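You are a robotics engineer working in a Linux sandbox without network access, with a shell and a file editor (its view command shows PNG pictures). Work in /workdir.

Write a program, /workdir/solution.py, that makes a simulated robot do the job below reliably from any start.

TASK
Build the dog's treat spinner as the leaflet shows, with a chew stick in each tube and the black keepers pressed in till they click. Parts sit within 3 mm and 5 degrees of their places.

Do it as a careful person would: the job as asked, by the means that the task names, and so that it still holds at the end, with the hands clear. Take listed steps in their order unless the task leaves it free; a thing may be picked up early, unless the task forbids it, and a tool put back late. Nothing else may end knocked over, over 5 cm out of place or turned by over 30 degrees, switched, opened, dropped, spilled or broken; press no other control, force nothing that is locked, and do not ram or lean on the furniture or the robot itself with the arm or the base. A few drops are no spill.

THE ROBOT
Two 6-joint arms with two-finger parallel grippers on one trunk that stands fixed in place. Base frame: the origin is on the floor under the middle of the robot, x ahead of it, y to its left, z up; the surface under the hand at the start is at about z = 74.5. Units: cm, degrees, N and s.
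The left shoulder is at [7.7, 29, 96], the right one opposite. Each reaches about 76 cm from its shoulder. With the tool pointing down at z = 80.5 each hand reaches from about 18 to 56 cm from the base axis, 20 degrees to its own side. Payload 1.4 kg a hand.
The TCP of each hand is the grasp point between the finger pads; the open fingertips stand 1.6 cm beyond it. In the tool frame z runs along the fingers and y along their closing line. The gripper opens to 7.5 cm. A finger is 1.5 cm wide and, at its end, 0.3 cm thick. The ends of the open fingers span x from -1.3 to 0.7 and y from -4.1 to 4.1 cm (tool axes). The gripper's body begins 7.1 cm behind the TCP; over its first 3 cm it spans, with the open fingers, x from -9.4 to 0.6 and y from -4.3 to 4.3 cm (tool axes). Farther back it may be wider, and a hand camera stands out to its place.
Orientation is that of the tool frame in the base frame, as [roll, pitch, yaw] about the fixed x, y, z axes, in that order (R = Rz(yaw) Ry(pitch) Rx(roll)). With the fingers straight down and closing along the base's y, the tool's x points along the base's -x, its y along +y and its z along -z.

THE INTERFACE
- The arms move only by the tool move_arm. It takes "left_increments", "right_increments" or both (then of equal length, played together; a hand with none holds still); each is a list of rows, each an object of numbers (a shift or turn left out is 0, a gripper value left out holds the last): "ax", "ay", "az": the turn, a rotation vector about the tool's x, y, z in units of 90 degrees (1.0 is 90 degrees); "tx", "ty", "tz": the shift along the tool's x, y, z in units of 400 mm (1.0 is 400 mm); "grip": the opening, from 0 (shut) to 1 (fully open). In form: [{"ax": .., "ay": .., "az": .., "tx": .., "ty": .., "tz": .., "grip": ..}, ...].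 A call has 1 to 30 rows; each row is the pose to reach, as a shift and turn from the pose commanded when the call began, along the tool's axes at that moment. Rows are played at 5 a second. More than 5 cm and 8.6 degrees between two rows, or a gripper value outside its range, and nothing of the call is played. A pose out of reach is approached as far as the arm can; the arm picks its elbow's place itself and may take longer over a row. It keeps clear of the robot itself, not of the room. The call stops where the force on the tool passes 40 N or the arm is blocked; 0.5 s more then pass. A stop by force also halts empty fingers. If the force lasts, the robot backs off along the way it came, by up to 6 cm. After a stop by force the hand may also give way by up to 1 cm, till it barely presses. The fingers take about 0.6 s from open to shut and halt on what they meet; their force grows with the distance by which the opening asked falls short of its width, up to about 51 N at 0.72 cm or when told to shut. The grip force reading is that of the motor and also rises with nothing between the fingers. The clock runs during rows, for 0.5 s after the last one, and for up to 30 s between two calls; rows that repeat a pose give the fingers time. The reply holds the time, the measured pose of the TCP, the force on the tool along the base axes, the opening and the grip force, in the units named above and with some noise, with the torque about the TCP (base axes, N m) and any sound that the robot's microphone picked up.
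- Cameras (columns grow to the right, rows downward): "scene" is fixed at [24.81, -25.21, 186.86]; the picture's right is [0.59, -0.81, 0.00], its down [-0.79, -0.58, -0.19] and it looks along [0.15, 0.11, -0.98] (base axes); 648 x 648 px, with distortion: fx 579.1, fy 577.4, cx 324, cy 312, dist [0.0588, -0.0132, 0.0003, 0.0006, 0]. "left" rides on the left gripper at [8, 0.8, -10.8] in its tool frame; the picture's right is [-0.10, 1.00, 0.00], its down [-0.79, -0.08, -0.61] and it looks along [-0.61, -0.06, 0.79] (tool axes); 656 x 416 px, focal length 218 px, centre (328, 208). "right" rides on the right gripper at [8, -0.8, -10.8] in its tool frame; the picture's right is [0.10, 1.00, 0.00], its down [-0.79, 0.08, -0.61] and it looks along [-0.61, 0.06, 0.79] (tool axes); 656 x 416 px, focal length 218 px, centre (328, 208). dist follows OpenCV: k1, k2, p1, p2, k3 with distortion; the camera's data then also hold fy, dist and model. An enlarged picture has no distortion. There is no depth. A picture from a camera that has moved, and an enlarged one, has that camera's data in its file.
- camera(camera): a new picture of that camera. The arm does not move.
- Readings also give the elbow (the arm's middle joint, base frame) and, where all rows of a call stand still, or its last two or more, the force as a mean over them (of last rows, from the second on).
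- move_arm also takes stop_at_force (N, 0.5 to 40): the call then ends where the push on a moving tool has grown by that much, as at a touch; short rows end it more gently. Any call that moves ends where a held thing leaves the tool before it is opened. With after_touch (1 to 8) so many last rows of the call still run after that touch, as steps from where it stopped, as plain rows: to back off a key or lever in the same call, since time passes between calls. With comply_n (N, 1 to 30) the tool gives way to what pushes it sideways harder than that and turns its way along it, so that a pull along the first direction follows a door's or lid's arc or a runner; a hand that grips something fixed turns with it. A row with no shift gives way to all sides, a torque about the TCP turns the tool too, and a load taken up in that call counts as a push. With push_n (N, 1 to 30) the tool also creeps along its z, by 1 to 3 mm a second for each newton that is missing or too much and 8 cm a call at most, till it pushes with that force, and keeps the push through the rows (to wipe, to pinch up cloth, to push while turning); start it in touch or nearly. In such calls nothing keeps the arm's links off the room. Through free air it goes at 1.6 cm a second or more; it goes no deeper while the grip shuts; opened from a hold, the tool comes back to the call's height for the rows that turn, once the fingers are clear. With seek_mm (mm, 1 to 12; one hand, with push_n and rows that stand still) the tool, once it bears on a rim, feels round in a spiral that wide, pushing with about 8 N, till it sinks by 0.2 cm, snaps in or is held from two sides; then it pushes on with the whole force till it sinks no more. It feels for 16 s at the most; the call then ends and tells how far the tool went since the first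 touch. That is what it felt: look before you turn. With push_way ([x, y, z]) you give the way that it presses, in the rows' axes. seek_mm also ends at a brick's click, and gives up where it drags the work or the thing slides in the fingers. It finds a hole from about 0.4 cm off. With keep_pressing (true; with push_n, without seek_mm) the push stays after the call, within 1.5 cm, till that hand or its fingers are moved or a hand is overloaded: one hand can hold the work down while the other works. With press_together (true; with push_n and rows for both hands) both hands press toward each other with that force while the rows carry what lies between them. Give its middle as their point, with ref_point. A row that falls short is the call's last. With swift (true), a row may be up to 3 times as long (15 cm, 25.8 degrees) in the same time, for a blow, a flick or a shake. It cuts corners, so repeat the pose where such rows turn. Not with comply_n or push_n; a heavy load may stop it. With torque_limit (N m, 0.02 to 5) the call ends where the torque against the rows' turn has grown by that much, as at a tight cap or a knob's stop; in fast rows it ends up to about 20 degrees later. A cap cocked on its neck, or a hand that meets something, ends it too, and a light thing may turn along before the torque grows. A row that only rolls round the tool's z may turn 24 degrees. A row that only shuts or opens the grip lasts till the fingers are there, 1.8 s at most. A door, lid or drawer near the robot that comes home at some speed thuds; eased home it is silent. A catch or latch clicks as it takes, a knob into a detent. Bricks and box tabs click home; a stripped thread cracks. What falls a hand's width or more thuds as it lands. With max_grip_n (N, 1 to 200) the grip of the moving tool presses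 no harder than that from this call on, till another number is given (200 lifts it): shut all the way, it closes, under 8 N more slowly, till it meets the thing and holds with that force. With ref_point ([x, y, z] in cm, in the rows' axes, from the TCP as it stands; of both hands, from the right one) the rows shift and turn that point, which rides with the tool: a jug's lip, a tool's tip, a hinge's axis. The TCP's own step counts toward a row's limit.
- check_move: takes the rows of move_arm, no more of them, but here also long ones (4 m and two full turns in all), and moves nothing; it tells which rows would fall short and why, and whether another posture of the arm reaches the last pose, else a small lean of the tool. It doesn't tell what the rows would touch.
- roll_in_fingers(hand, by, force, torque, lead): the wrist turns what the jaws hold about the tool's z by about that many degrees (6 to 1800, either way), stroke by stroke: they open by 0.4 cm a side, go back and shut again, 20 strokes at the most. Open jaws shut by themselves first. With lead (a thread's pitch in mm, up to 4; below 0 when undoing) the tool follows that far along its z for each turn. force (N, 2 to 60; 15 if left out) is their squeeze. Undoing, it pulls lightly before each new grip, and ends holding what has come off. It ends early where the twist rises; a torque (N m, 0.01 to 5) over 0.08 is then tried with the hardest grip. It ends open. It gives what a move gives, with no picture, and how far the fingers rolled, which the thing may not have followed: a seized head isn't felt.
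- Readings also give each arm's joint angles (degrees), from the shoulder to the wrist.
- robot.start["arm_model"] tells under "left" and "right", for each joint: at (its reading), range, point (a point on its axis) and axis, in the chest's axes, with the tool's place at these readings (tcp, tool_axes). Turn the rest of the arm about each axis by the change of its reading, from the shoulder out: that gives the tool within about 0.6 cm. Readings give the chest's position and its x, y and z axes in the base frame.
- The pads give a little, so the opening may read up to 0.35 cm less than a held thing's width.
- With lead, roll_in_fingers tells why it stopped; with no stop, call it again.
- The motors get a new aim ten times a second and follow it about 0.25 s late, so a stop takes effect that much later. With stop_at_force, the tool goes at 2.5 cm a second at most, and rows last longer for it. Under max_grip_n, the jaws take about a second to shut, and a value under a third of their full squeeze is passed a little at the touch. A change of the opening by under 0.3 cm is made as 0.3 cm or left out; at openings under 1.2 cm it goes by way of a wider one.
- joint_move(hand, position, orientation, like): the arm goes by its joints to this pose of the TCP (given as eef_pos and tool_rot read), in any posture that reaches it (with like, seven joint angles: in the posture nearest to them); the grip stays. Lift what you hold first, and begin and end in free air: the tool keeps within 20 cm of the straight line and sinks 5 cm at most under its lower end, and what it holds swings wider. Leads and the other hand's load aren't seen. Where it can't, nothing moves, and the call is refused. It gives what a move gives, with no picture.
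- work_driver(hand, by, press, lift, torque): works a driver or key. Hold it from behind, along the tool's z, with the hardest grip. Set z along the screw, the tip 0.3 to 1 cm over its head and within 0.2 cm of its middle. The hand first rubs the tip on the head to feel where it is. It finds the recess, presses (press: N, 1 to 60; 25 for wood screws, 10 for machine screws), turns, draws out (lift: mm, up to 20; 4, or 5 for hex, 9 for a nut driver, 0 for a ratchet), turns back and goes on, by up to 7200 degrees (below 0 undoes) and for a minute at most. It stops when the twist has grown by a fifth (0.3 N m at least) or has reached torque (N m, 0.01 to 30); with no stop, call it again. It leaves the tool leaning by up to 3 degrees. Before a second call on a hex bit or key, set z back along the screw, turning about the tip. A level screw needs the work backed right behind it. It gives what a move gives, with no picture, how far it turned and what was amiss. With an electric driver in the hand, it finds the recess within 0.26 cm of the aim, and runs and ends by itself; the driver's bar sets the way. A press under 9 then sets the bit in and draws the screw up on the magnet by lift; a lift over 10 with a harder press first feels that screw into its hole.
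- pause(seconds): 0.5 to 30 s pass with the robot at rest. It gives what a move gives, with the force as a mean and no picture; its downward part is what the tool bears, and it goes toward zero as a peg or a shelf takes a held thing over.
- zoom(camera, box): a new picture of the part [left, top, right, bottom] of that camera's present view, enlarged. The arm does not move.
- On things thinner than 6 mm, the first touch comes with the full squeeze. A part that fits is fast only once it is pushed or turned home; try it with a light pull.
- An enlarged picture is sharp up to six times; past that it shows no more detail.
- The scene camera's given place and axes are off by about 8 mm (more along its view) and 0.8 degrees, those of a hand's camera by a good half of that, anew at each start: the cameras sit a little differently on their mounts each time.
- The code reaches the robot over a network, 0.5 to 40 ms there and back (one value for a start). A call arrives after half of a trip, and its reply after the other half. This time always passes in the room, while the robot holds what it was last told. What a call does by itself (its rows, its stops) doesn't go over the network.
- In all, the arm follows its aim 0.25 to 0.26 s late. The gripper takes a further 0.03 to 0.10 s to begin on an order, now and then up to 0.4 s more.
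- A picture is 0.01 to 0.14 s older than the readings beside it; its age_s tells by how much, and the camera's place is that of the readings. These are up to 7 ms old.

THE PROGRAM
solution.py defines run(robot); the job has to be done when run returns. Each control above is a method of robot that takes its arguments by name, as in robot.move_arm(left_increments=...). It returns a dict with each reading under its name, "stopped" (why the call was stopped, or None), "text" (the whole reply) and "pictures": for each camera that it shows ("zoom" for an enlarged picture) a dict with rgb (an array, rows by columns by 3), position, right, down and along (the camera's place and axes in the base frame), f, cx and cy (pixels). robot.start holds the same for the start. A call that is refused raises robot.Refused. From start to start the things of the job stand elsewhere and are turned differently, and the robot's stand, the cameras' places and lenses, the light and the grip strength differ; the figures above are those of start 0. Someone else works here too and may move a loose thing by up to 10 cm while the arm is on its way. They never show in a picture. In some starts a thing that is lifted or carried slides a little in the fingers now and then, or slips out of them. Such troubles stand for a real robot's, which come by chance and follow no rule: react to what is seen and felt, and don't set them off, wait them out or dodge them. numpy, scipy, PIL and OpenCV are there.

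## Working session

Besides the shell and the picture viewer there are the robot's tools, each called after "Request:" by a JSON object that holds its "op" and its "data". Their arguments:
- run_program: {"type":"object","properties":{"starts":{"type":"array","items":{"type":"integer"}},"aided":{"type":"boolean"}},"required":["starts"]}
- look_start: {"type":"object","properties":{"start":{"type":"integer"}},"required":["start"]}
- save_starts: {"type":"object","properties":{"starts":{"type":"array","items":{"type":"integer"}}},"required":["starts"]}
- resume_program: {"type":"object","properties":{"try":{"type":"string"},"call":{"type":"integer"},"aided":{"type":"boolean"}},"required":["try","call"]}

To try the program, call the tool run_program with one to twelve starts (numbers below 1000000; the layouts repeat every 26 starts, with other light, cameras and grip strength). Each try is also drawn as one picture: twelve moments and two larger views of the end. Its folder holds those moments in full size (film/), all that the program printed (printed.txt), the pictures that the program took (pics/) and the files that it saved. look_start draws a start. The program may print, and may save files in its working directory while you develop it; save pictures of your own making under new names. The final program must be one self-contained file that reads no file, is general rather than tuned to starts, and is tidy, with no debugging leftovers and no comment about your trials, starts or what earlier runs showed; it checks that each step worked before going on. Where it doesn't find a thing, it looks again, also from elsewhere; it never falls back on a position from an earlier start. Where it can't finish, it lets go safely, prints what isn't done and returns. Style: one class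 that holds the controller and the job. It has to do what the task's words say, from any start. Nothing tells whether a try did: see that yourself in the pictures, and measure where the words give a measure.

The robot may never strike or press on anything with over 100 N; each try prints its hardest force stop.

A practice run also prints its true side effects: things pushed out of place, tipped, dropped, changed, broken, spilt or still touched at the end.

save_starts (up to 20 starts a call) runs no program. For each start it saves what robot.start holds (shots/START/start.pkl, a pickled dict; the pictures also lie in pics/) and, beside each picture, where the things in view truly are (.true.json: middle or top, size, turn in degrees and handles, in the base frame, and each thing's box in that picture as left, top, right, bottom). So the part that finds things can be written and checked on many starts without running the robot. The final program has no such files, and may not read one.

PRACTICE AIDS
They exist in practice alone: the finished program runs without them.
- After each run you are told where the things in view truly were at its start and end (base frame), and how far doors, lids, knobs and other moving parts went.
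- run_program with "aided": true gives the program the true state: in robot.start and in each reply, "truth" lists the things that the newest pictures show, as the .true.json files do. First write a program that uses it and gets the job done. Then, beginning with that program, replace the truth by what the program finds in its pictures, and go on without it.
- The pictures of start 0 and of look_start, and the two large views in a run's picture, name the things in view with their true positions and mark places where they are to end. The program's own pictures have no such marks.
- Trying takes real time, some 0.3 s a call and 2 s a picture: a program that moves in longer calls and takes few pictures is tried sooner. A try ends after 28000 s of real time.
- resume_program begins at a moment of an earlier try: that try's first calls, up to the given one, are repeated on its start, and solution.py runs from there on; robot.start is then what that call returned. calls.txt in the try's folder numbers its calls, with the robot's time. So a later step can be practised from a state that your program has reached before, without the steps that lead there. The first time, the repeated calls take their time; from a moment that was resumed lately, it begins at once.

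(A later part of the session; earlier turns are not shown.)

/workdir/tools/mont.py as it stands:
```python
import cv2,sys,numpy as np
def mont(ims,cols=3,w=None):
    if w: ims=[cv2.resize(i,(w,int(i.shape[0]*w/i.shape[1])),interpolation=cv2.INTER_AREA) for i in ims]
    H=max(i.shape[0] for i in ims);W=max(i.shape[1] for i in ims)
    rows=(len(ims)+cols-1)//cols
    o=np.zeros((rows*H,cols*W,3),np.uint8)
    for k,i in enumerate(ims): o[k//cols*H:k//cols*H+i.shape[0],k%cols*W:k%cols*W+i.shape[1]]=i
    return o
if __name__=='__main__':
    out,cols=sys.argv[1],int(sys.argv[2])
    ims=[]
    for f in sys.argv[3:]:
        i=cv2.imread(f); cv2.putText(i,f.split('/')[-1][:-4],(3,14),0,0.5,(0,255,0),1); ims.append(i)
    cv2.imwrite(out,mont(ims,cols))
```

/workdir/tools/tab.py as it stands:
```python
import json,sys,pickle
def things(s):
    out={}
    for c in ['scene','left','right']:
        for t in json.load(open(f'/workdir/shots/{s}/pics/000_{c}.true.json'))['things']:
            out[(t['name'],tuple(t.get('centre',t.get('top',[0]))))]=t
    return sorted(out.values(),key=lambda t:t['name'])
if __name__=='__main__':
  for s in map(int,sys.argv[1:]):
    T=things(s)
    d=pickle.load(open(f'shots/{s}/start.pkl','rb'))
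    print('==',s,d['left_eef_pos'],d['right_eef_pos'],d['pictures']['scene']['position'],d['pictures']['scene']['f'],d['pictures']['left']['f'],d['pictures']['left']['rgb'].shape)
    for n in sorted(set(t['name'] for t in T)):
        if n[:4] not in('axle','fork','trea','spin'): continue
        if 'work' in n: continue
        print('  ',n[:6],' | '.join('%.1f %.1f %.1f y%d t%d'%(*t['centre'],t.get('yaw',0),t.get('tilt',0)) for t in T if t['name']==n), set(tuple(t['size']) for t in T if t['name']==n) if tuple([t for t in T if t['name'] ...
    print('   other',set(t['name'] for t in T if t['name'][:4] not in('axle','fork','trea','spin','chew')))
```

Request:
{"op": "run_program", "data": {"starts": [4,30]}}

```text
start 4: the program ran to its end; ended at 11 s after 17 calls; force stops 0; side effects: none; picture: runs/005_start4/film.png
truly, at the start (base frame, cm): forked post middle [49.3, 39.5, 76.2], turned -72.0 degrees; forked post middle [50.3, 29.5, 76.2], turned 17.0 degrees; forked post middle [28.5, 16.2, 76.2], turned 0.0 degrees; forked post middle [28.1, 8.8, 76.1], turned 0.0 degrees; treat tube middle [47.2, -34.3, 80.0], turned 180.0 degrees; chew stick middle [33.2, -18.5, 80.1], turned -90.0 degrees; treat tube middle [45.2, -16.1, 80.0], turned -149.0 degrees; chew stick middle [33.2, -25.5, 80.1], turned -90.0 degrees; treat tube middle [40.4, -24.4, 80.0], turned 88.0 degrees; chew stick middle [33.2, -32.5, 80.1], turned -90.0 degrees; axle keeper middle [47.1, 33.4, 76.2], turned -24.0 degrees; axle keeper middle [32.1, 44.9, 75.9], turned 90.0 degrees; axle keeper middle [34.0, 1.5, 76.2], turned -20.0 degrees; axle keeper middle [48.5, 24.7, 76.2], turned 49.0 degrees; spinner work board middle [45.7, 2.5, 75.9], turned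 -90.0 degrees; spinner base middle [45.7, 2.5, 76.4], turned -90.0 degrees
truly, at the end (base frame, cm): forked post middle [49.3, 39.5, 76.2], turned -72.0 degrees; forked post middle [50.3, 29.5, 76.2], turned 17.0 degrees; forked post middle [28.5, 16.2, 76.2], turned 0.0 degrees; forked post middle [28.1, 8.8, 76.1], turned 0.0 degrees; treat tube middle [47.2, -34.3, 80.0], turned 180.0 degrees; chew stick middle [33.2, -18.5, 80.1], turned -90.0 degrees; treat tube middle [45.2, -16.1, 80.0], turned -149.0 degrees; chew stick middle [33.2, -25.5, 80.1], turned -90.0 degrees; treat tube middle [40.4, -24.4, 80.0], turned 88.0 degrees; chew stick middle [33.2, -32.5, 80.1], turned -90.0 degrees; axle keeper middle [47.1, 33.4, 76.2], turned -24.0 degrees; axle keeper middle [32.1, 44.9, 75.9], turned 90.0 degrees; axle keeper middle [34.0, 1.5, 76.2], turned -20.0 degrees; axle keeper middle [48.5, 24.7, 76.2], turned 49.0 degrees; spinner base middle [45.7, 2.5, 76.4], turned -90.0 degrees; spinner work board middle [45.7, 2.5, 75.9], turned -90.0 degrees
zoom'] None
2.00 times; it has an f, cx and cy of its own {'position': array([ 31.55,  14.09, 108.44]), 'right': array([ 0.0982,  0.9951, -0.0039]), 'down': array([ 0.7856, -0.0751,  0.6142]), 'along': array([ 0.6108, -0.0633, -0.7892]), 'f': 436.2, 'cx': 328.0, 'cy': 216.0, 'age_s': 0.095, 'rgb': (416, 656, 3)}
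zoom 0.33 ['zoom'] None
1.00 times; it has an f, cx and cy of its own {'position': array([ 31.55,  14.09, 108.45]), 'right': array([ 0.0981,  0.9951, -0.0039]), 'down': array([ 0.7856, -0.0751,  0.6142]), 'along': array([ 0.6109, -0.0633, -0.7892]), 'f': 218.1, 'cx': 328.0, 'cy': 208.0, 'age_s': 0.091, 'rgb': (416, 656, 3)}
move_arm 0.53 [] 6.5
4.0
zoom 0.30 ['zoom'] None
move_arm 0.61 [] 7.4
1.8
zoom 0.31 ['zoom'] None
move_arm 0.52 [] 8.3
0.0
zoom 0.32 ['zoom'] None
check_move 0.09 [] None
left hand would fall short: row 1, 2, 3, 4, 5, 6, 7, 8, 9 (row 1: joint 4 at its end (1 is at the shoulder); short by 1.7 cm and 0.0 degrees; no clear posture reaches the last pose from here)
pause 0.75 [] 9.9
time: 9.9
left_eef_pos: [39.49, 13.26, 97.58]
left_tool_rot: [-179.8, 0.1, 179.8]
left_force: [-0.2, -0.2, 0.5]
left_mean force: [-0.37, 0.43, 0.12]
left_torque: [0.02, 0.01, 0.01]
left_gripper_width: 0.0
left_grasp_force: 45.5
left_joint angles: [23.8, 33.1, 0.0, 62.7, 84.1, 89.9, 23.6]
left_elbow: [20.99, 23.4, 118.1]
right_eef_pos: [31.61, -10.69, 97.64]
right_tool_rot: [179.7, 0.0, -179.9]
right_force: [0.2, -0.1, -0.2]
right_mean force: [-0.36, -0.17, 0.14]
right_torque: [0.04, -0.03, 0.02]
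right_gripper_width: 7.5
right_grasp_force: 0.1
right_joint angles: [32.6, 18.5, 0.0, 83.8, 77.5, 89.7, 32.5]
right_elbow: [14.69, -24.39, 121.01]
chest position: [-0.01, -0.0, 95.99]
chest axes: [[1.0, 0.0, 0.0], [0.0, 1.0, 0.0], [0.0, 0.0, 1.0]]
joint_move 0.82 [] 11.2
time: 11.2
left_eef_pos: [39.49, 13.25, 97.58]
left_tool_rot: [-179.8, 0.1, 179.8]
left_force: [-1.7, -0.1, -0.1]
left_torque: [-0.02, 0.01, -0.02]
left_gripper_width: 0.0
left_grasp_force: 45.7
left_joint angles: [23.8, 33.1, 0.0, 62.7, 84.1, 89.9, 23.6]
left_elbow: [20.99, 23.4, 118.1]
right_eef_pos: [40.0, -19.99, 94.98]
right_tool_rot: [135.2, 0.0, 90.3]
right_force: [0.8, 0.3, -0.3]
right_torque: [0.02, 0.05, 0.0]
right_gripper_width: 7.5
right_grasp_force: 0.1
right_joint angles: [13.9, -16.8, 0.0, 141.9, 11.0, 99.5, 99.8]
right_elbow: [0.48, -31.41, 121.29]
chest position: [-0.01, -0.0, 95.99]
chest axes: [[1.0, -0.0001, 0.0], [0.0001, 1.0, 0.0], [0.0, 0.0, 1.0]]
camera 0.85 ['scene'] None

start 30: the program ran to its end; ended at 12 s after 17 calls; force stops 0; side effects: none; picture: runs/005_start30/film.png
truly, at the start (base frame, cm): forked post middle [49.3, 39.5, 76.2], turned -72.0 degrees; forked post middle [50.3, 29.5, 76.2], turned 17.0 degrees; forked post middle [28.5, 16.2, 76.2], turned 0.0 degrees; forked post middle [28.1, 8.8, 76.1], turned 0.0 degrees; treat tube middle [47.2, -34.3, 80.0], turned 180.0 degrees; chew stick middle [33.2, -18.5, 80.1], turned -90.0 degrees; treat tube middle [45.2, -16.1, 80.0], turned -149.0 degrees; chew stick middle [33.2, -25.5, 80.1], turned -90.0 degrees; treat tube middle [40.4, -24.4, 80.0], turned 88.0 degrees; chew stick middle [33.2, -32.5, 80.1], turned -90.0 degrees; axle keeper middle [47.1, 33.4, 76.2], turned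 -24.0 degrees; axle keeper middle [32.1, 44.9, 75.9], turned 90.0 degrees; axle keeper middle [34.0, 1.5, 76.2], turned -20.0 degrees; axle keeper middle [48.5, 24.7, 76.2], turned 49.0 degrees; spinner base middle [45.7, 2.5, 76.4], turned -90.0 degrees; spinner work board middle [45.7, 2.5, 75.9], turned -90.0 degrees
truly, at the end (base frame, cm): forked post middle [49.3, 39.5, 76.2], turned -72.0 degrees; forked post middle [50.3, 29.5, 76.2], turned 17.0 degrees; forked post middle [28.5, 16.2, 76.2], turned 0.0 degrees; forked post middle [28.1, 8.8, 76.1], turned 0.0 degrees; treat tube middle [47.2, -34.3, 80.0], turned 180.0 degrees; chew stick middle [33.2, -18.5, 80.1], turned -90.0 degrees; treat tube middle [45.2, -16.1, 80.0], turned -149.0 degrees; chew stick middle [33.2, -25.5, 80.1], turned -90.0 degrees; treat tube middle [40.4, -24.4, 80.0], turned 88.0 degrees; chew stick middle [33.2, -32.5, 80.1], turned -90.0 degrees; axle keeper middle [47.1, 33.4, 76.2], turned -24.0 degrees; axle keeper middle [32.1, 44.9, 75.9], turned 90.0 degrees; axle keeper middle [34.0, 1.5, 76.2], turned -20.0 degrees; axle keeper middle [48.5, 24.7, 76.2], turned 49.0 degrees; spinner base middle [45.7, 2.5, 76.4], turned -90.0 degrees; spinner work board middle [45.7, 2.5, 75.9], turned -90.0 degrees
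.37 ['zoom'] None
2.00 times; it has an f, cx and cy of its own {'position': array([ 30.97,  14.43, 110.32]), 'right': array([0.0973, 0.9953, 0.0012]), 'down': array([ 0.7833, -0.0773,  0.6168]), 'along': array([ 0.614 , -0.059 , -0.7871]), 'f': 436.2, 'cx': 328.0, 'cy': 216.0, 'age_s': 0.118, 'rgb': (416, 656, 3)}
zoom 0.36 ['zoom'] None
1.00 times; it has an f, cx and cy of its own {'position': array([ 30.97,  14.43, 110.32]), 'right': array([0.0973, 0.9953, 0.0012]), 'down': array([ 0.7833, -0.0773,  0.6168]), 'along': array([ 0.614 , -0.059 , -0.7871]), 'f': 218.1, 'cx': 328.0, 'cy': 208.0, 'age_s': 0.111, 'rgb': (416, 656, 3)}
move_arm 0.72 [] 6.7
4.01
zoom 0.42 ['zoom'] None
move_arm 0.49 [] 7.7
1.8
zoom 0.65 ['zoom'] None
move_arm 0.53 [] 8.7
0.0
zoom 0.40 ['zoom'] None
check_move 0.10 [] None
left hand would fall short: row 1, 2, 3, 4, 5, 6, 7, 8, 9 (row 1: joint 4 at its end (1 is at the shoulder); short by 3.6 cm and 0.0 degrees; no clear posture reaches the last pose from here)
pause 0.79 [] 10.3
time: 10.3
left_eef_pos: [38.98, 13.59, 99.45]
left_tool_rot: [179.9, 0.3, -180.0]
left_force: [0.2, 0.2, -0.5]
left_mean force: [0.31, -0.25, 0.24]
left_torque: [0.01, -0.03, 0.03]
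left_gripper_width: 0.0
left_grasp_force: 46.5
left_joint angles: [23.8, 32.1, 0.0, 59.9, 87.8, 90.2, 23.8]
left_elbow: [20.68, 23.5, 118.41]
right_eef_pos: [30.99, -12.38, 97.63]
right_tool_rot: [179.7, 0.0, -179.8]
right_force: [-0.4, 0.3, 0.4]
right_mean force: [0.28, -0.14, 0.02]
right_torque: [0.0, 0.0, -0.02]
right_gripper_width: 7.51
right_grasp_force: 0.1
right_joint angles: [30.9, 15.3, 0.0, 88.0, 76.5, 89.8, 30.7]
right_elbow: [13.7, -25.4, 121.5]
chest position: [-0.01, -0.01, 96.0]
chest axes: [[1.0, 0.0, 0.0], [0.0, 1.0, 0.0], [0.0, 0.0, 1.0]]
joint_move 0.85 [] 11.7
time: 11.7
left_eef_pos: [38.98, 13.58, 99.45]
left_tool_rot: [179.9, 0.3, -180.0]
left_force: [-0.6, -0.7, -0.3]
left_torque: [0.01, 0.01, -0.01]
left_gripper_width: 0.0
left_grasp_force: 46.2
left_joint angles: [23.8, 32.1, 0.0, 59.9, 87.8, 90.2, 23.8]
left_elbow: [20.68, 23.5, 118.41]
right_eef_pos: [39.99, -19.91, 94.97]
right_tool_rot: [135.2, 0.1, 90.2]
right_force: [0.9, 0.3, 0.1]
right_torque: [-0.02, 0.06, 0.04]
right_gripper_width: 7.51
right_grasp_force: 0.0
right_joint angles: [14.2, -16.7, 0.0, 141.8, 11.0, 99.9, 99.9]
right_elbow: [0.6, -31.39, 121.32]
chest position: [-0.01, -0.01, 96.0]
chest axes: [[1.0, -0.0001, 0.0], [0.0001, 1.0, 0.0], [0.0, 0.0, 1.0]]
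camera 0.94 ['scene'] None
```

```bash
cd /workdir; head -c 2500 runs/005_start4/printed.txt; ls runs/005_start4/pics/*.png; python3 tools/mont.py tmp/a.png 3 $(ls runs/005_start4/pics/*zoom.png)
```

```text
/workdir/runs/005_start4 2
move_arm 2.45 [] 4.6
time: 4.6
left_eef_pos: [38.65, 13.18, 97.58]
left_tool_rot: [-179.7, 0.1, -180.0]
left_force: [-1.5, 1.5, -0.5]
left_torque: [0.02, -0.02, 0.0]
left_gripper_width: 7.5
left_grasp_force: 0.0
left_joint angles: [24.3, 30.9, 0.0, 66.1, 82.7, 89.8, 24.3]
left_elbow: [20.2, 23.6, 118.69]
right_eef_pos: [31.61, -10.69, 97.64]
right_tool_rot: [179.7, 0.0, -179.9]
right_force: [0.5, 0.0, 0.4]
right_torque: [-0.02, 0.01, 0.01]
right_gripper_width: 7.5
right_grasp_force: 0.2
right_joint angles: [32.6, 18.5, 0.0, 83.8, 77.5, 89.7, 32.5]
right_elbow: [14.69, -24.39, 121.01]
left joints allow a turn about the tool's z of: [150.0, -90.0]
chest position: [-0.01, -0.0, 95.99]
chest axes: [[1.0, 0.0, 0.0], [0.0, 1.0, 0.0], [0.0, 0.0, 1.0]]
['stopped', 'text', 'time', 'left_eef_pos', 'left_tool_rot', 'left_force', 'left_torque', 'left_gripper_width', 'left_grasp_force', 'left_joint angles', 'left_elbow', 'right_eef_pos', 'right_tool_rot', 'right_force', 'right_torque', 'right_gripper_width', 'right_grasp_force', 'right_joint angles', 'right_elbow', "left joints allow a turn about the tool's z of", 'chest position', 'chest axes', 'pictures']
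move_arm 0.49 [] 5.5
camera 0.65 ['left'] None
taken
camera 0.57 ['scene'] None
zoom 0.40 ['zoom'] None
1.27 times; it has an f, cx and cy of its own {'position': array([ 31.55,  14.09, 108.44]), 'right': array([ 0.0982,  0.9951, -0.0039]), 'down': array([ 0.7856, -0.0751,  0.6142]), 'along': array([ 0.6108, -0.0633, -0.7892]), 'f': 276.6, 'cx': 328.0, 'cy': 263.8, 'age_s': 0.085, 'rgb': (416, 656, 3)}
zoom 0.32 ['zoom'] None
2.00 times; it has an f, cx and cy of its own {'position': array([ 31.55,  14.09, 108.44]), 'right': array([ 0.0982,  0.9951, -0.0039]), 'down': array([ 0.7856, -0.0751,  0.6142]), 'along': array([ 0.6108, -0.0633, -0.7892]), 'f': 436.2, 'cx': 328.0, 'cy': 216.0, 'age_s': 0.095, 'rgb': (416, 656, 3)}
zoom 0.33 ['zoom'] None
1.00 times; it has an f, cx and cy of its own {'position': array([ 31.55,  14.09, 108.45]), 'right': array([ 0.0981,  0.9951, -0.0039]), 'down': array([ 0.7856, -0.0751,  0.6142]), 'along': array([ 0.6109, -0.0633, -0.7892]), 'f': 218.1, 'cx': 328.0, 'cy': 208.0, 'age_s': 0.091, 'rgb': (416, 656, 3)}
move_arm 0.53 [] 6.5
4.0
zoom 0.30 ['zoom'] None
move_arm 0.61 [] 7.4
1.8
zoom 0.31 ['zoom'] None
move_arm 0.52 [] 8.3
0.0
zoom 0.32 ['zoom'] None
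check_move 0.09 [] None
left hand would fall short: row 1, 2, 3, 4, 5, 6, 7, 8, 9 (row 1: joint 4 at its runs/005_start4/pics/000_left.png
runs/005_start4/pics/000_right.png
runs/005_start4/pics/000_scene.png
runs/005_start4/pics/004_left.png
runs/005_start4/pics/005_scene.png
runs/005_start4/pics/006_zoom.png
runs/005_start4/pics/007_zoom.png
runs/005_start4/pics/008_zoom.png
runs/005_start4/pics/010_zoom.png
runs/005_start4/pics/012_zoom.png
runs/005_start4/pics/014_zoom.png
runs/005_start4/pics/019_scene.png
```

View /workdir/tmp/a.png

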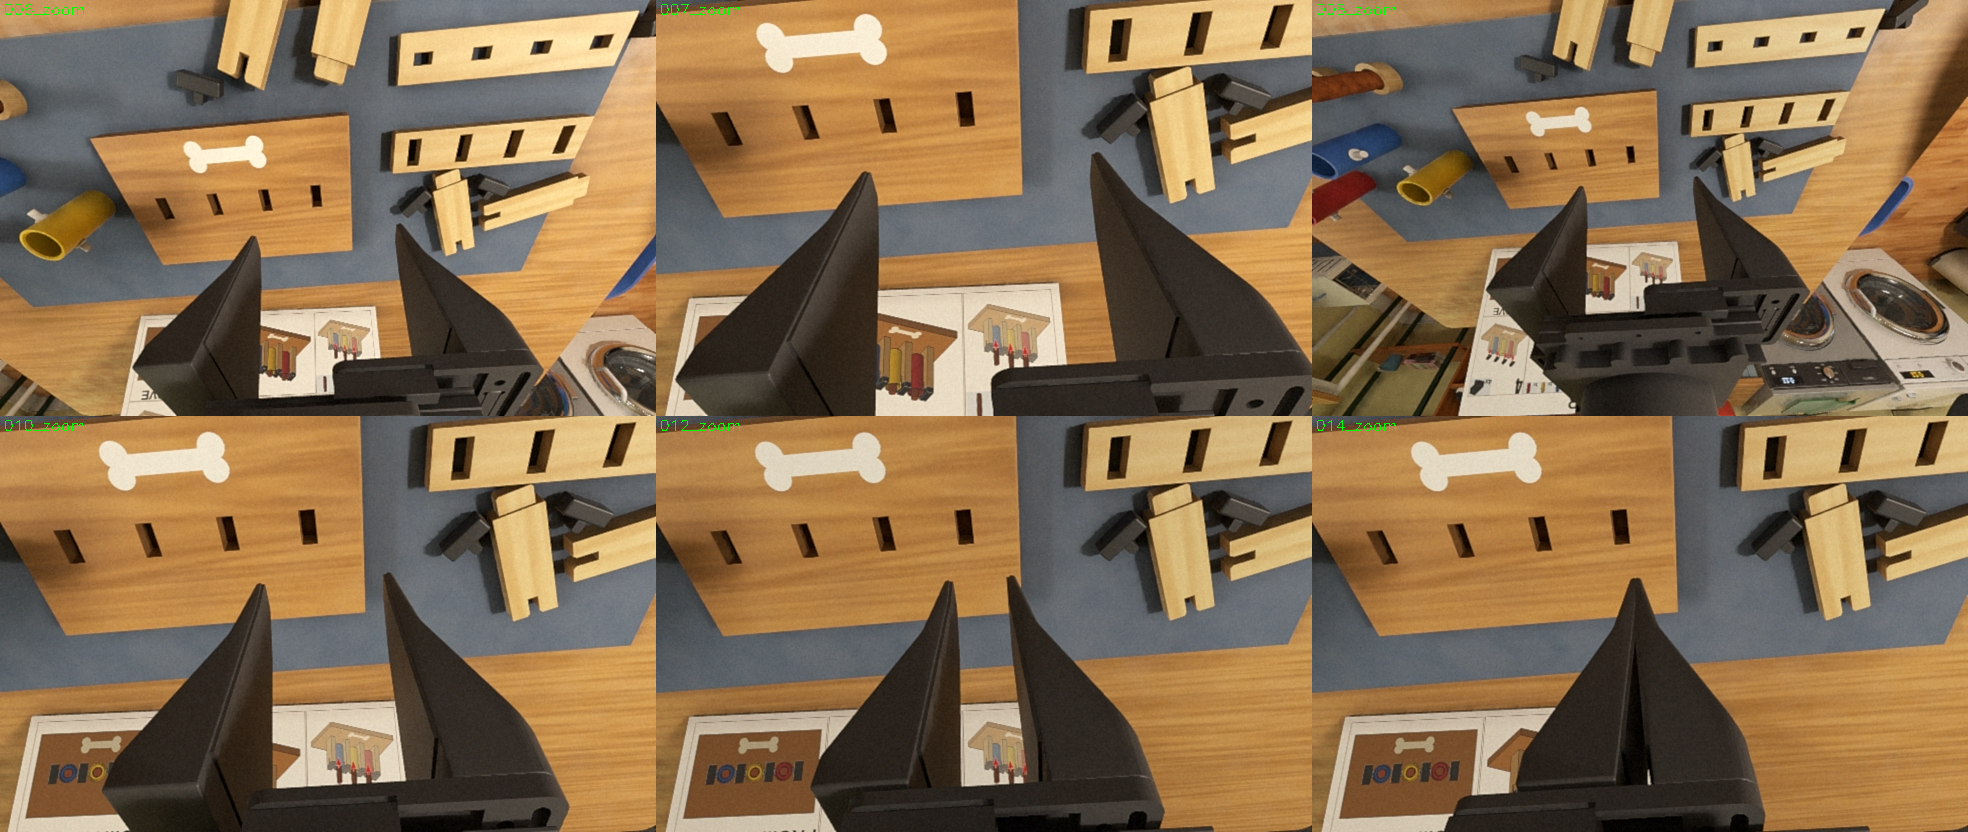

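View /workdir/runs/005_start4/film.png

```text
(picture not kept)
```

```bash
cd /workdir; cat > tools/u.py <<'E'
import json,pickle,cv2,numpy as np,sys
sys.path.insert(0,'/workdir/tools')
from tab import things
from mont import mont
np.set_printoptions(precision=2,suppress=True,linewidth=170)
def start(s): return pickle.load(open(f'/workdir/shots/{s}/start.pkl','rb'))
def loadpic(f):
    p=json.load(open(f[:-4]+'.json')); p={k:(np.array(v) if isinstance(v,list) else v) for k,v in p.items()}
    p['rgb']=cv2.imread(f)[:,:,::-1].copy(); return p
def proj(p,X):
    R=np.array([p['right'],p['down'],p['along']]); c=(X-p['position'])@R.T
    x,y=c[...,0]/c[...,2],c[...,1]/c[...,2]
    if 'dist' in p:
        k1,k2,p1,p2,k3=p['dist'][:5] if len(p['dist'])>4 else list(p['dist'])+[0]; r=x*x+y*y; d=1+k1*r+k2*r*r+k3*r**3
        x,y=x*d+2*p1*x*y+p2*(r+2*x*x),y*d+p1*(r+2*y*y)+2*p2*x*y
    return np.stack([p['f']*x+p['cx'],p.get('fy',p['f'])*y+p['cy']],-1)
def warp(p,X):
    uv=proj(p,X).astype(np.float32)-0.5
    return cv2.remap(p['rgb'],uv[...,0],uv[...,1],cv2.INTER_CUBIC)
def ortho(p,x0,x1,y0,y1,z,s):
    xs=np.arange(x1,x0,-1/s);ys=np.arange(y1,y0,-1/s)
    X=np.stack(np.broadcast_arrays(xs[:,None],ys[None,:],z),-1)
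    return warp(p,X)
def centre(s):
    T=things(s); c=[t['centre'] for t in T if t['name']=='chew stick']
    return np.array([c[0][0]+12.5,max(k[1] for k in c)+21])
def save(n,im): cv2.imwrite(f'/workdir/tmp/{n}.png',im[:,:,::-1])
E
python3 - <<'E'
import sys; sys.path.insert(0,'tools')
from u import *
ims=[]
for s in range(26):
    p=start(s)['pictures']['scene']; c=centre(s)
    print(s,c,p.get('model'),p.get('dist'),[ (k,start(s)['pictures'][k].get('dist')) for k in('left','right') if 'dist' in start(s)['pictures'][k]])
    im=ortho(p,c[0]-27,c[0]+60,c[1]-60,c[1]+55,76.5,3.4).copy(); cv2.putText(im,str(s),(3,20),0,0.7,(0,255,0),2); ims.append(im)
save('a',mont(ims,5))
E
```

```text
0 [50.7 -7.5] radial [ 0.06 -0.01  0.    0.    0.  ] []
1 [50.7  2.5] radial [ 0.06 -0.01  0.    0.    0.  ] []
2 [60.7  2.5] radial [ 0.06 -0.01  0.    0.    0.  ] []
3 [45.7  7.5] radial [ 0.06 -0.01  0.    0.    0.  ] []
4 [45.7  2.5] radial [ 0.06 -0.01  0.    0.    0.  ] []
5 [50.7 -2.5] radial [ 0.06 -0.01  0.    0.    0.  ] []
6 [50.7 -2.5] radial [ 0.06 -0.01  0.    0.    0.  ] []
7 [55.7 -7.5] radial [ 0.06 -0.01  0.    0.    0.  ] []
8 [55.7  7.5] radial [ 0.06 -0.01  0.    0.    0.  ] []
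9 [55.7 -7.5] radial [ 0.06 -0.01  0.    0.    0.  ] []
10 [55.7  7.5] radial [ 0.06 -0.01  0.    0.    0.  ] []
11 [ 50.7 -12.5] radial [ 0.06 -0.01  0.    0.    0.  ] []
12 [50.7 -2.5] radial [ 0.06 -0.01  0.    0.    0.  ] []
13 [50.7 -7.5] radial [ 0.06 -0.01  0.    0.    0.  ] []
14 [50.7 -7.5] radial [ 0.06 -0.01  0.    0.    0.  ] []
15 [50.7 -7.5] radial [ 0.06 -0.01  0.    0.    0.  ] []
16 [50.7 -2.5] radial [ 0.06 -0.01  0.    0.    0.  ] []
17 [50.7 -7.5] radial [ 0.06 -0.01  0.    0.    0.  ] []
18 [50.7 -2.5] radial [ 0.06 -0.01  0.    0.    0.  ] []
19 [60.7 -2.5] radial [ 0.06 -0.01  0.    0.    0.  ] []
20 [50.7  7.5] radial [ 0.06 -0.01  0.    0.    0.  ] []
21 [60.7 -7.5] radial [ 0.06 -0.01  0.    0.    0.  ] []
22 [ 45.7 -12.5] radial [ 0.06 -0.01  0.    0.    0.  ] []
23 [45.7 -7.5] radial [ 0.06 -0.01  0.    0.    0.  ] []
24 [60.7  2.5] radial [ 0.06 -0.01  0.    0.    0.  ] []
25 [50.7 -2.5] radial [ 0.06 -0.01  0.    0.    0.  ] []
```

View /workdir/tmp/a.png

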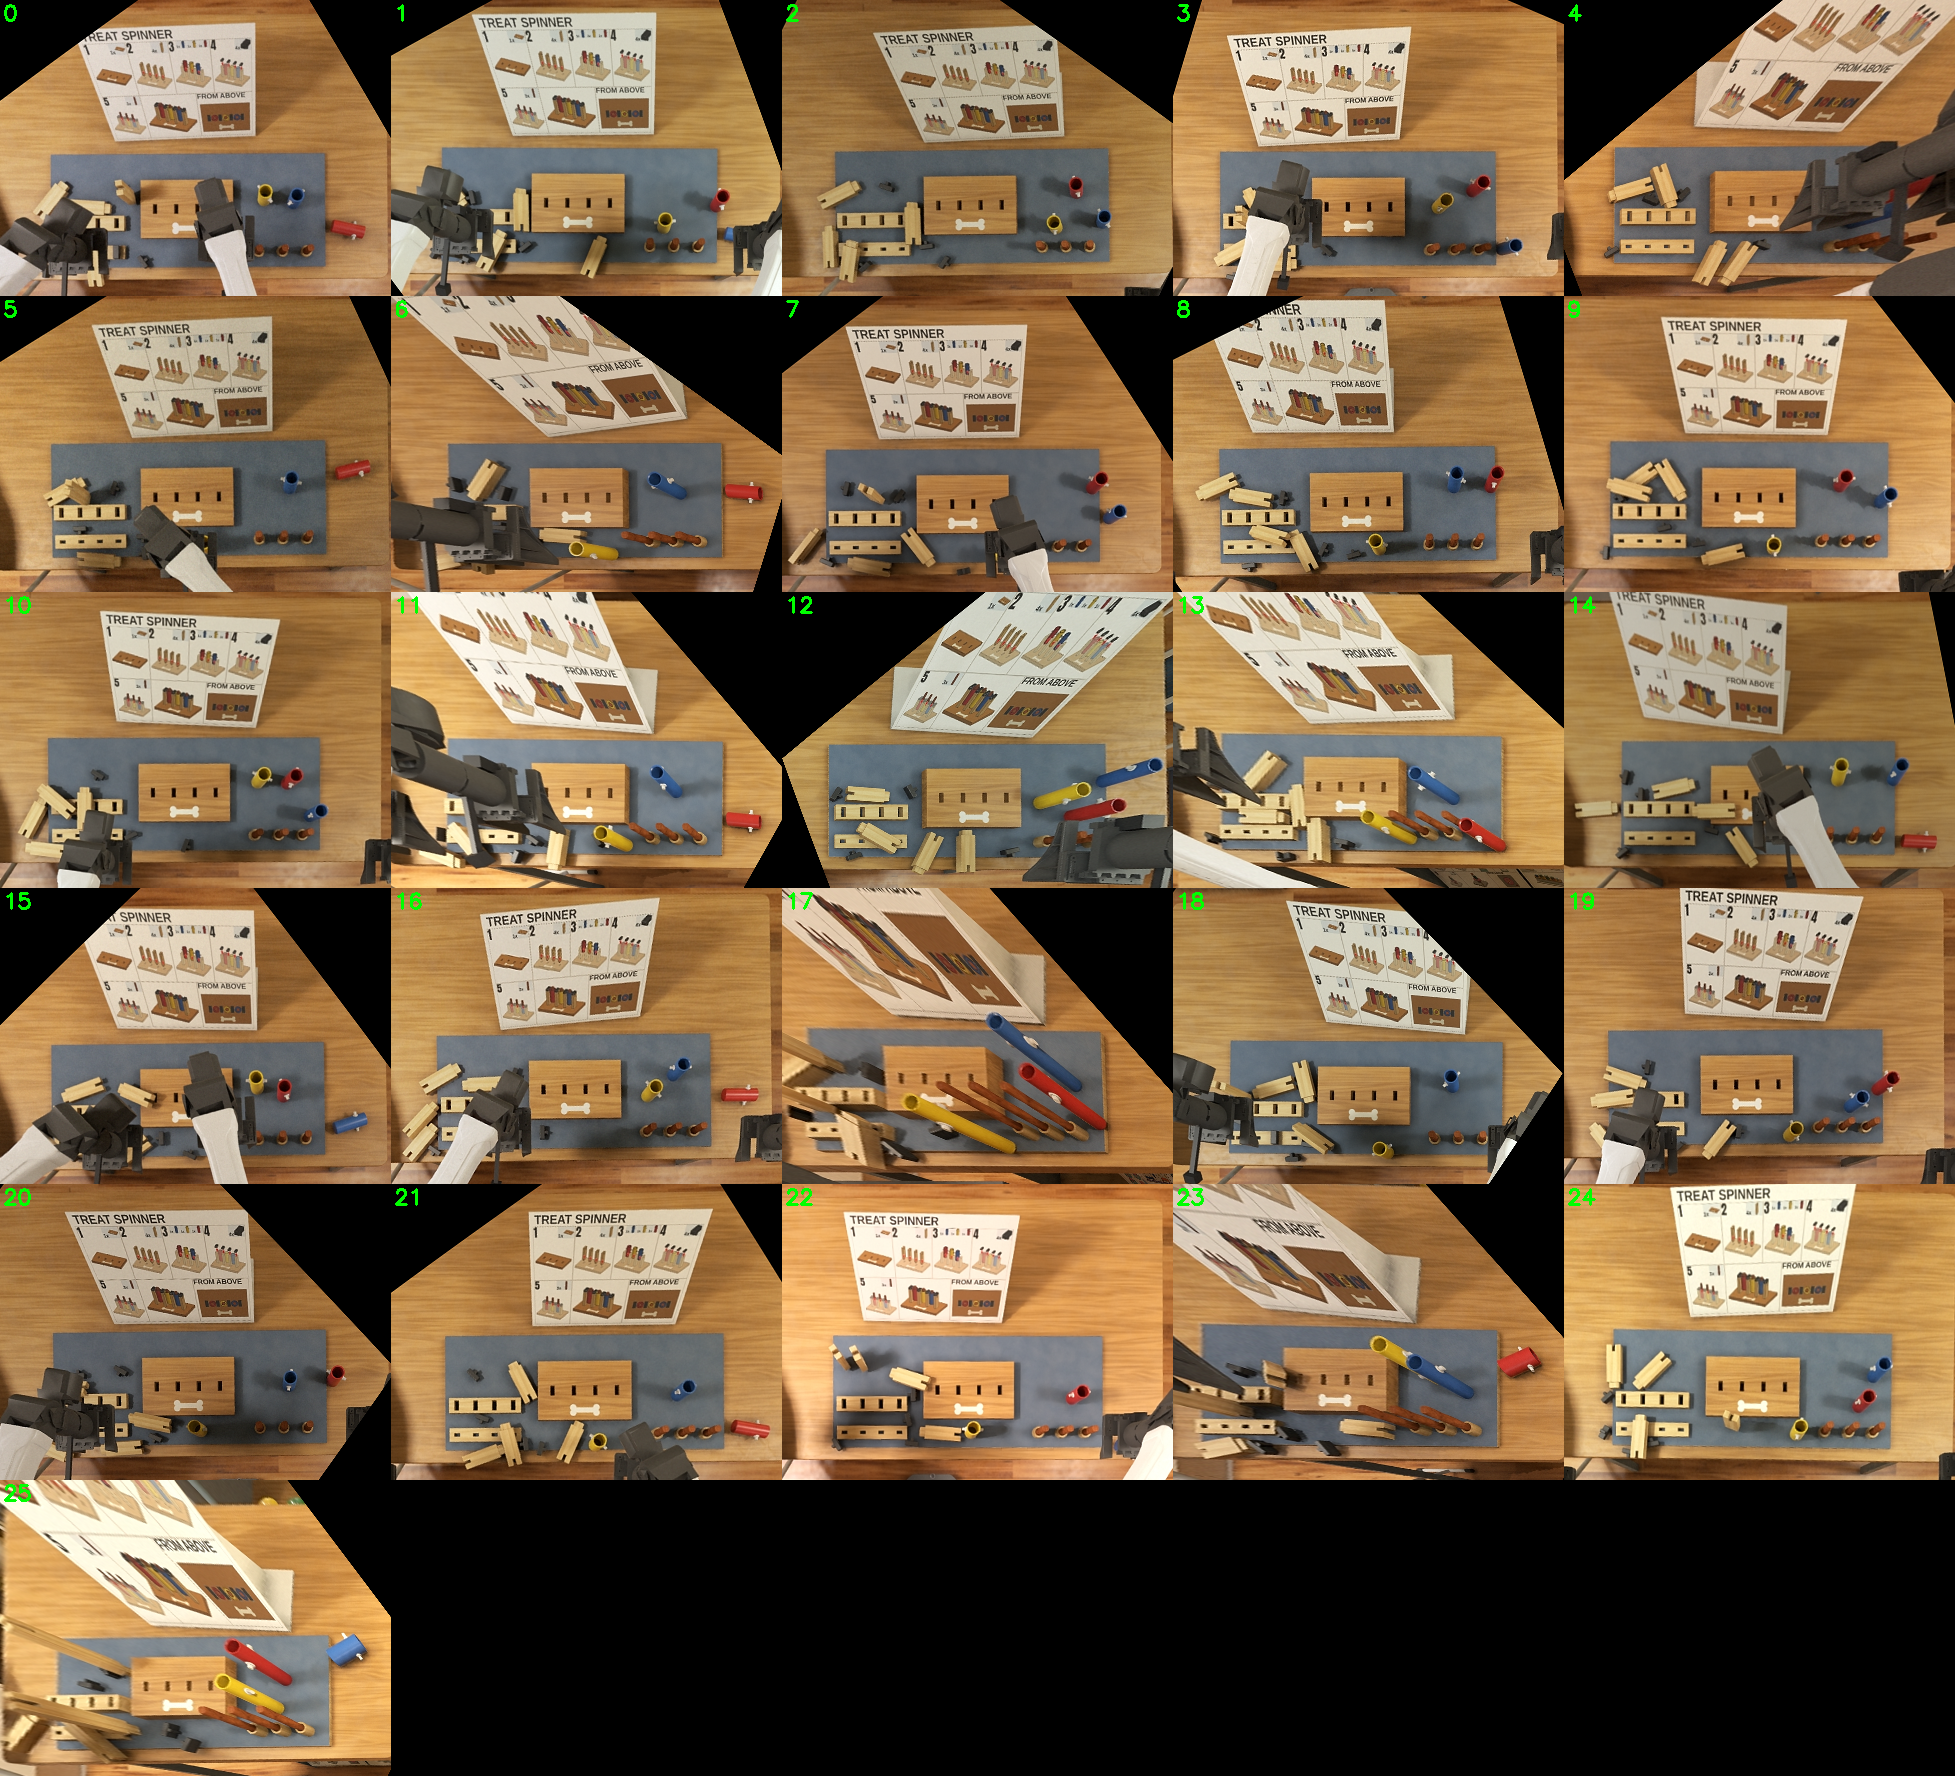

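```bash
cd /workdir; python3 - <<'E'
import sys; sys.path.insert(0,'tools')
from u import *
from scipy.spatial.transform import Rotation as Ro
def fk(m,q):
    T=np.eye(4); pts=[]
    for a,p,ax,qq in zip(m['at'],m['point'],m['axis'],q):
        pts.append((T[:3,:3]@p+T[:3,3],T[:3,:3]@ax))
        A=np.eye(4);A[:3,:3]=Ro.from_rotvec(np.radians(qq-a)*np.array(ax)).as_matrix();A[:3,3]=p-A[:3,:3]@p;T=T@A
    M=np.eye(4);M[:3,:3]=np.array(m['tool_axes']).T;M[:3,3]=m['tcp']
    return T@M,pts
for s in [0,5,13]:
  for h in('left','right'):
    m=start(s)['arm_model'][h]
    T,pts=fk(m,[0,0,0,90,90,90,0]); print(h,T[:3].round(3).tolist()); print([(p.round(2).tolist(),a.round(2).tolist()) for p,a in pts])
E
```

```text
left [[-1.0, 0.0, 0.0, 28.101], [0.0, 1.0, -0.0, 30.003], [-0.0, -0.0, -1.0, 8.369]]
[([6.0, 30.0, -4.09], [0.0, 0.0, -1.0]), ([8.0, 29.99, -0.0], [-0.0, 1.0, 0.0]), ([8.0, 29.99, -0.0], [0.0, 0.0, 0.0]), ([8.0, 30.0, 26.4], [-0.0, 1.0, 0.0]), ([32.5, 30.0, 32.4], [-0.0, 1.0, 0.0]), ([36.45, 30.0, 25.0], [1.0, 0.0, 0.0]), ([32.5, 30.0, 21.47], [-0.0, 0.0, 1.0])]
right [[-1.0, 0.0, 0.0, 28.093], [0.0, 1.0, 0.0, -29.997], [-0.0, 0.0, -1.0, 8.373]]
[([6.0, -30.0, -4.09], [0.0, 0.0, 1.0]), ([8.0, -30.0, 0.0], [-0.0, 1.0, 0.0]), ([8.0, -30.0, 0.0], [0.0, 0.0, 0.0]), ([8.0, -30.0, 26.4], [-0.0, 1.0, -0.0]), ([32.5, -29.99, 32.4], [-0.0, 1.0, -0.0]), ([36.45, -30.0, 25.0], [-1.0, -0.0, -0.0]), ([32.5, -30.0, 21.47], [0.0, 0.0, -1.0])]
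left [[-1.0, 0.0, -0.0, 28.103], [0.0, 1.0, -0.0, 29.995], [0.0, -0.0, -1.0, 8.367]]
[([6.0, 30.0, -4.09], [0.0, 0.0, -1.0]), ([8.0, 30.0, 0.0], [0.0, 1.0, 0.0]), ([8.0, 30.0, 0.0], [0.0, 0.0, 0.0]), ([8.0, 30.0, 26.4], [0.0, 1.0, 0.0]), ([32.5, 29.99, 32.4], [0.0, 1.0, -0.0]), ([36.45, 29.99, 25.0], [1.0, -0.0, 0.0]), ([32.5, 30.0, 21.47], [0.0, 0.0, 1.0])]
right [[-1.0, -0.0, -0.0, 28.094], [-0.0, 1.0, 0.0, -30.0], [0.0, 0.0, -1.0, 8.368]]
[([6.0, -30.0, -4.09], [0.0, 0.0, 1.0]), ([8.0, -30.0, 0.0], [0.0, 1.0, 0.0]), ([8.0, -30.0, 0.0], [0.0, 0.0, 0.0]), ([8.0, -30.0, 26.4], [0.0, 1.0, -0.0]), ([32.49, -30.0, 32.4], [0.0, 1.0, 0.0]), ([36.45, -30.01, 25.0], [-1.0, 0.0, 0.0]), ([32.5, -30.0, 21.47], [-0.0, 0.0, -1.0])]
left [[-1.0, -0.0, -0.0, 28.099], [-0.0, 1.0, -0.0, 30.002], [0.0, -0.0, -1.0, 8.373]]
[([6.0, 30.0, -4.09], [0.0, 0.0, -1.0]), ([8.0, 30.0, 0.0], [-0.0, 1.0, 0.0]), ([8.0, 30.0, 0.0], [0.0, 0.0, 0.0]), ([8.0, 30.0, 26.4], [-0.0, 1.0, 0.0]), ([32.5, 30.0, 32.4], [-0.0, 1.0, 0.0]), ([36.45, 30.0, 25.0], [1.0, 0.0, 0.0]), ([32.5, 30.01, 21.47], [0.0, 0.0, 1.0])]
right [[-1.0, -0.0, -0.0, 28.101], [-0.0, 1.0, -0.0, -30.004], [-0.0, -0.0, -1.0, 8.367]]
[([6.0, -30.0, -4.09], [0.0, 0.0, 1.0]), ([8.0, -30.0, 0.0], [-0.0, 1.0, 0.0]), ([8.0, -30.0, 0.0], [0.0, 0.0, 0.0]), ([8.0, -30.0, 26.4], [-0.0, 1.0, -0.0]), ([32.49, -30.0, 32.4], [-0.0, 1.0, -0.0]), ([36.45, -30.0, 25.0], [-1.0, -0.0, -0.0]), ([32.5, -30.0, 21.47], [-0.0, -0.0, -1.0])]
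```

```bash
cd /workdir; mkdir -p src; cat > tools/kin0.py <<'E'
import numpy as np, pickle, time
from scipy.spatial.transform import Rotation
FLIP=np.diag([-1.,1,-1])
LO=np.radians([-140,-88,-88,-178,-88,-118]);HI=np.radians([140,118,85,-2,88,118])
SIDE={'left':1,'right':-1}
def rot(ax,a):
    a=np.asarray(a,float);c,s=np.cos(a),np.sin(a);R=np.zeros(a.shape+(3,3));i,j=(ax+1)%3,(ax+2)%3
    R[...,ax,ax]=1;R[...,i,i]=R[...,j,j]=c;R[...,j,i]=s;R[...,i,j]=-s;return R
def pose(R,p):
    T=np.zeros(np.broadcast_shapes(np.shape(R)[:-2],np.shape(p)[:-1])+(4,4));T[...,:3,:3]=R;T[...,:3,3]=p;T[...,3,3]=1;return T
def fk(h,q):
    q=np.asarray(q)
    T=pose(rot(2,q[...,0]),[6,30*SIDE[h],96])
    for ax,k,off in[(1,1,[2,0,0]),(1,2,[0,0,26.4]),(1,3,[24.5,0,6]),(0,4,[0,0,-7.4]),(2,5,[0,0,0])]:
        T=T@pose(rot(ax,q[...,k]),off)
    return T@pose(FLIP,[-4.4,0,-16.63])
def ik(h,T):
    R=T[...,:3,:3];w=T[...,:3,3]-R@[4.4,0,16.63]-[6,30*SIDE[h],96]
    a1=np.arctan2(w[...,1],w[...,0]);M=rot(2,-a1)@R@FLIP
    a5=-np.arcsin(np.clip(M[...,1,2],-1,1));ph=np.arctan2(M[...,0,2],M[...,2,2]);a6=np.arctan2(M[...,1,0],M[...,1,1])
    r=np.hypot(w[...,0],w[...,1])-2+7.4*np.sin(ph);z=w[...,2]+7.4*np.cos(ph)
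    l1,l2=26.4,np.hypot(24.5,6);c=(r*r+z*z-l1*l1-l2*l2)/(2*l1*l2);b=np.arccos(np.clip(c,-1,1))
    a2=np.arctan2(r,z)-np.arctan2(l2*np.sin(b),l1+l2*np.cos(b));a3=b-np.arctan2(24.5,6)
    q=np.stack([a1,a2,a3,ph-a2-a3,a5,a6],-1)
    m=np.minimum(np.minimum(q-LO,HI-q).min(-1),b-np.radians(12))
    return q,np.degrees(m)
def joints(h,r):
    q=r[h+'_joint angles'];s=SIDE[h]
    return np.radians([-s*q[0],q[1],q[3]-90,q[4]-90,s*(q[5]-90),s*q[6]])
def tool(h,r): return pose(Rotation.from_euler('xyz',r[h+'_tool_rot'],degrees=True).as_matrix(),r[h+'_eef_pos'])
def campose(p): return pose(np.array([p['right'],p['down'],p['along']]).T,p['position'])
def rows(T0,Ts):
    out=[]
    for T in Ts:
        D=np.linalg.inv(T0)@T;a=Rotation.from_matrix(D[:3,:3]).as_rotvec()/(np.pi/2);t=D[:3,3]/40
        out.append(dict(zip(['ax','ay','az','tx','ty','tz'],map(float,[*a,*t]))))
    return out
def jpath(h,q0,q1,step=3.5,ang=7):
    Ts=fk(h,np.linspace(q0,q1,100))
    d=np.linalg.norm(np.diff(Ts[:,:3,3],axis=0),axis=1)/step
    a=np.degrees(Rotation.from_matrix(Ts[:-1,:3,:3].transpose(0,2,1)@Ts[1:,:3,:3]).magnitude())/ang
    n=int(np.ceil(np.maximum(d,a).max()*99))+1
    return fk(h,np.linspace(q0,q1,n+1))[1:]
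E
cat tools/kin0.py > solution.py; cat >> solution.py <<'E'
def run(robot):
    st=robot.start; rng=np.random.default_rng(1)
    c=[t['centre'] for t in st['truth'] if t['name']=='chew stick']; B=np.array([c[0][0]+12.5,max(k[1] for k in c)+21,75.3])
    cmd={h:tool(h,st) for h in SIDE}; log=[]
    mount={h:np.linalg.inv(tool(h,st))@campose(st['pictures'][h]) for h in SIDE}
    def go(h,T):
        Ts=jpath(h,ik(h,cmd[h])[0],ik(h,T)[0])
        for k in range(0,len(Ts),30):
            r=robot.move_arm(**{h+'_increments':rows(cmd[h],Ts[k:k+30])}); cmd[h]=Ts[k:k+30][-1]
            if r['stopped']: print('STOP',r['stopped'])
        D=np.linalg.inv(T)@tool(h,r)
        print(h,'err',(tool(h,r)-T)[:3,3].round(2),np.degrees(Rotation.from_matrix(D[:3,:3]).as_rotvec()).round(1),np.degrees(joints(h,r)-ik(h,T)[0]).round(1),np.degrees(joints(h,r)-ik(h,tool(h,r))[0]).round(1))
        return r
    park={h:fk(h,np.radians([50*SIDE[h],-25,20,-85,0,0])) for h in SIDE}
    for h in SIDE: go(h,park[h])
    for x in range(0,648,216):
        for y in range(0,648,216):
            log.append(('scene',None,robot.zoom(camera='scene',box=[x,y,x+216,y+216])['pictures']['zoom']))
    for h in SIDE:
        n=0
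        while n<22:
            tgt=B+[rng.uniform(-8,8),SIDE[h]*rng.uniform(-5,30),0]
            R=Rotation.from_rotvec(np.radians([rng.uniform(-50,50),rng.uniform(-50,20),0])).as_matrix()@rot(2,rng.uniform(-2,2))@FLIP
            cam=tgt-rng.uniform(25,36)*R@mount[h][:3,:3]@[0,-0.4,0.92]
            T=pose(R,cam-R@mount[h][:3,3])
            if ik(h,T)[1]<5 or T[2,3]<90 or cam[2]<92: continue
            Ts=jpath(h,ik(h,cmd[h])[0],ik(h,T)[0])
            if Ts[:,2,3].min()<89.5 or (Ts@mount[h])[:,2,3].min()<92 or (Ts@mount[h])[:,0,3].min()<19 and n>0: continue
            go(h,T); r=robot.pause(seconds=0.5); n+=1
            r={k:v for k,v in r.items() if k!='text'}
            for box in([0,0,656,416],[164,0,492,208]):
                log.append((h,r,robot.zoom(camera=h,box=box)['pictures']['zoom']))
        q=ik(h,cmd[h])[0]; q[1]-=0.4; go(h,fk(h,q)); go(h,park[h])
    pickle.dump((B,st,log),open('log.pkl','wb'))
E
```

```text
(no output)
```

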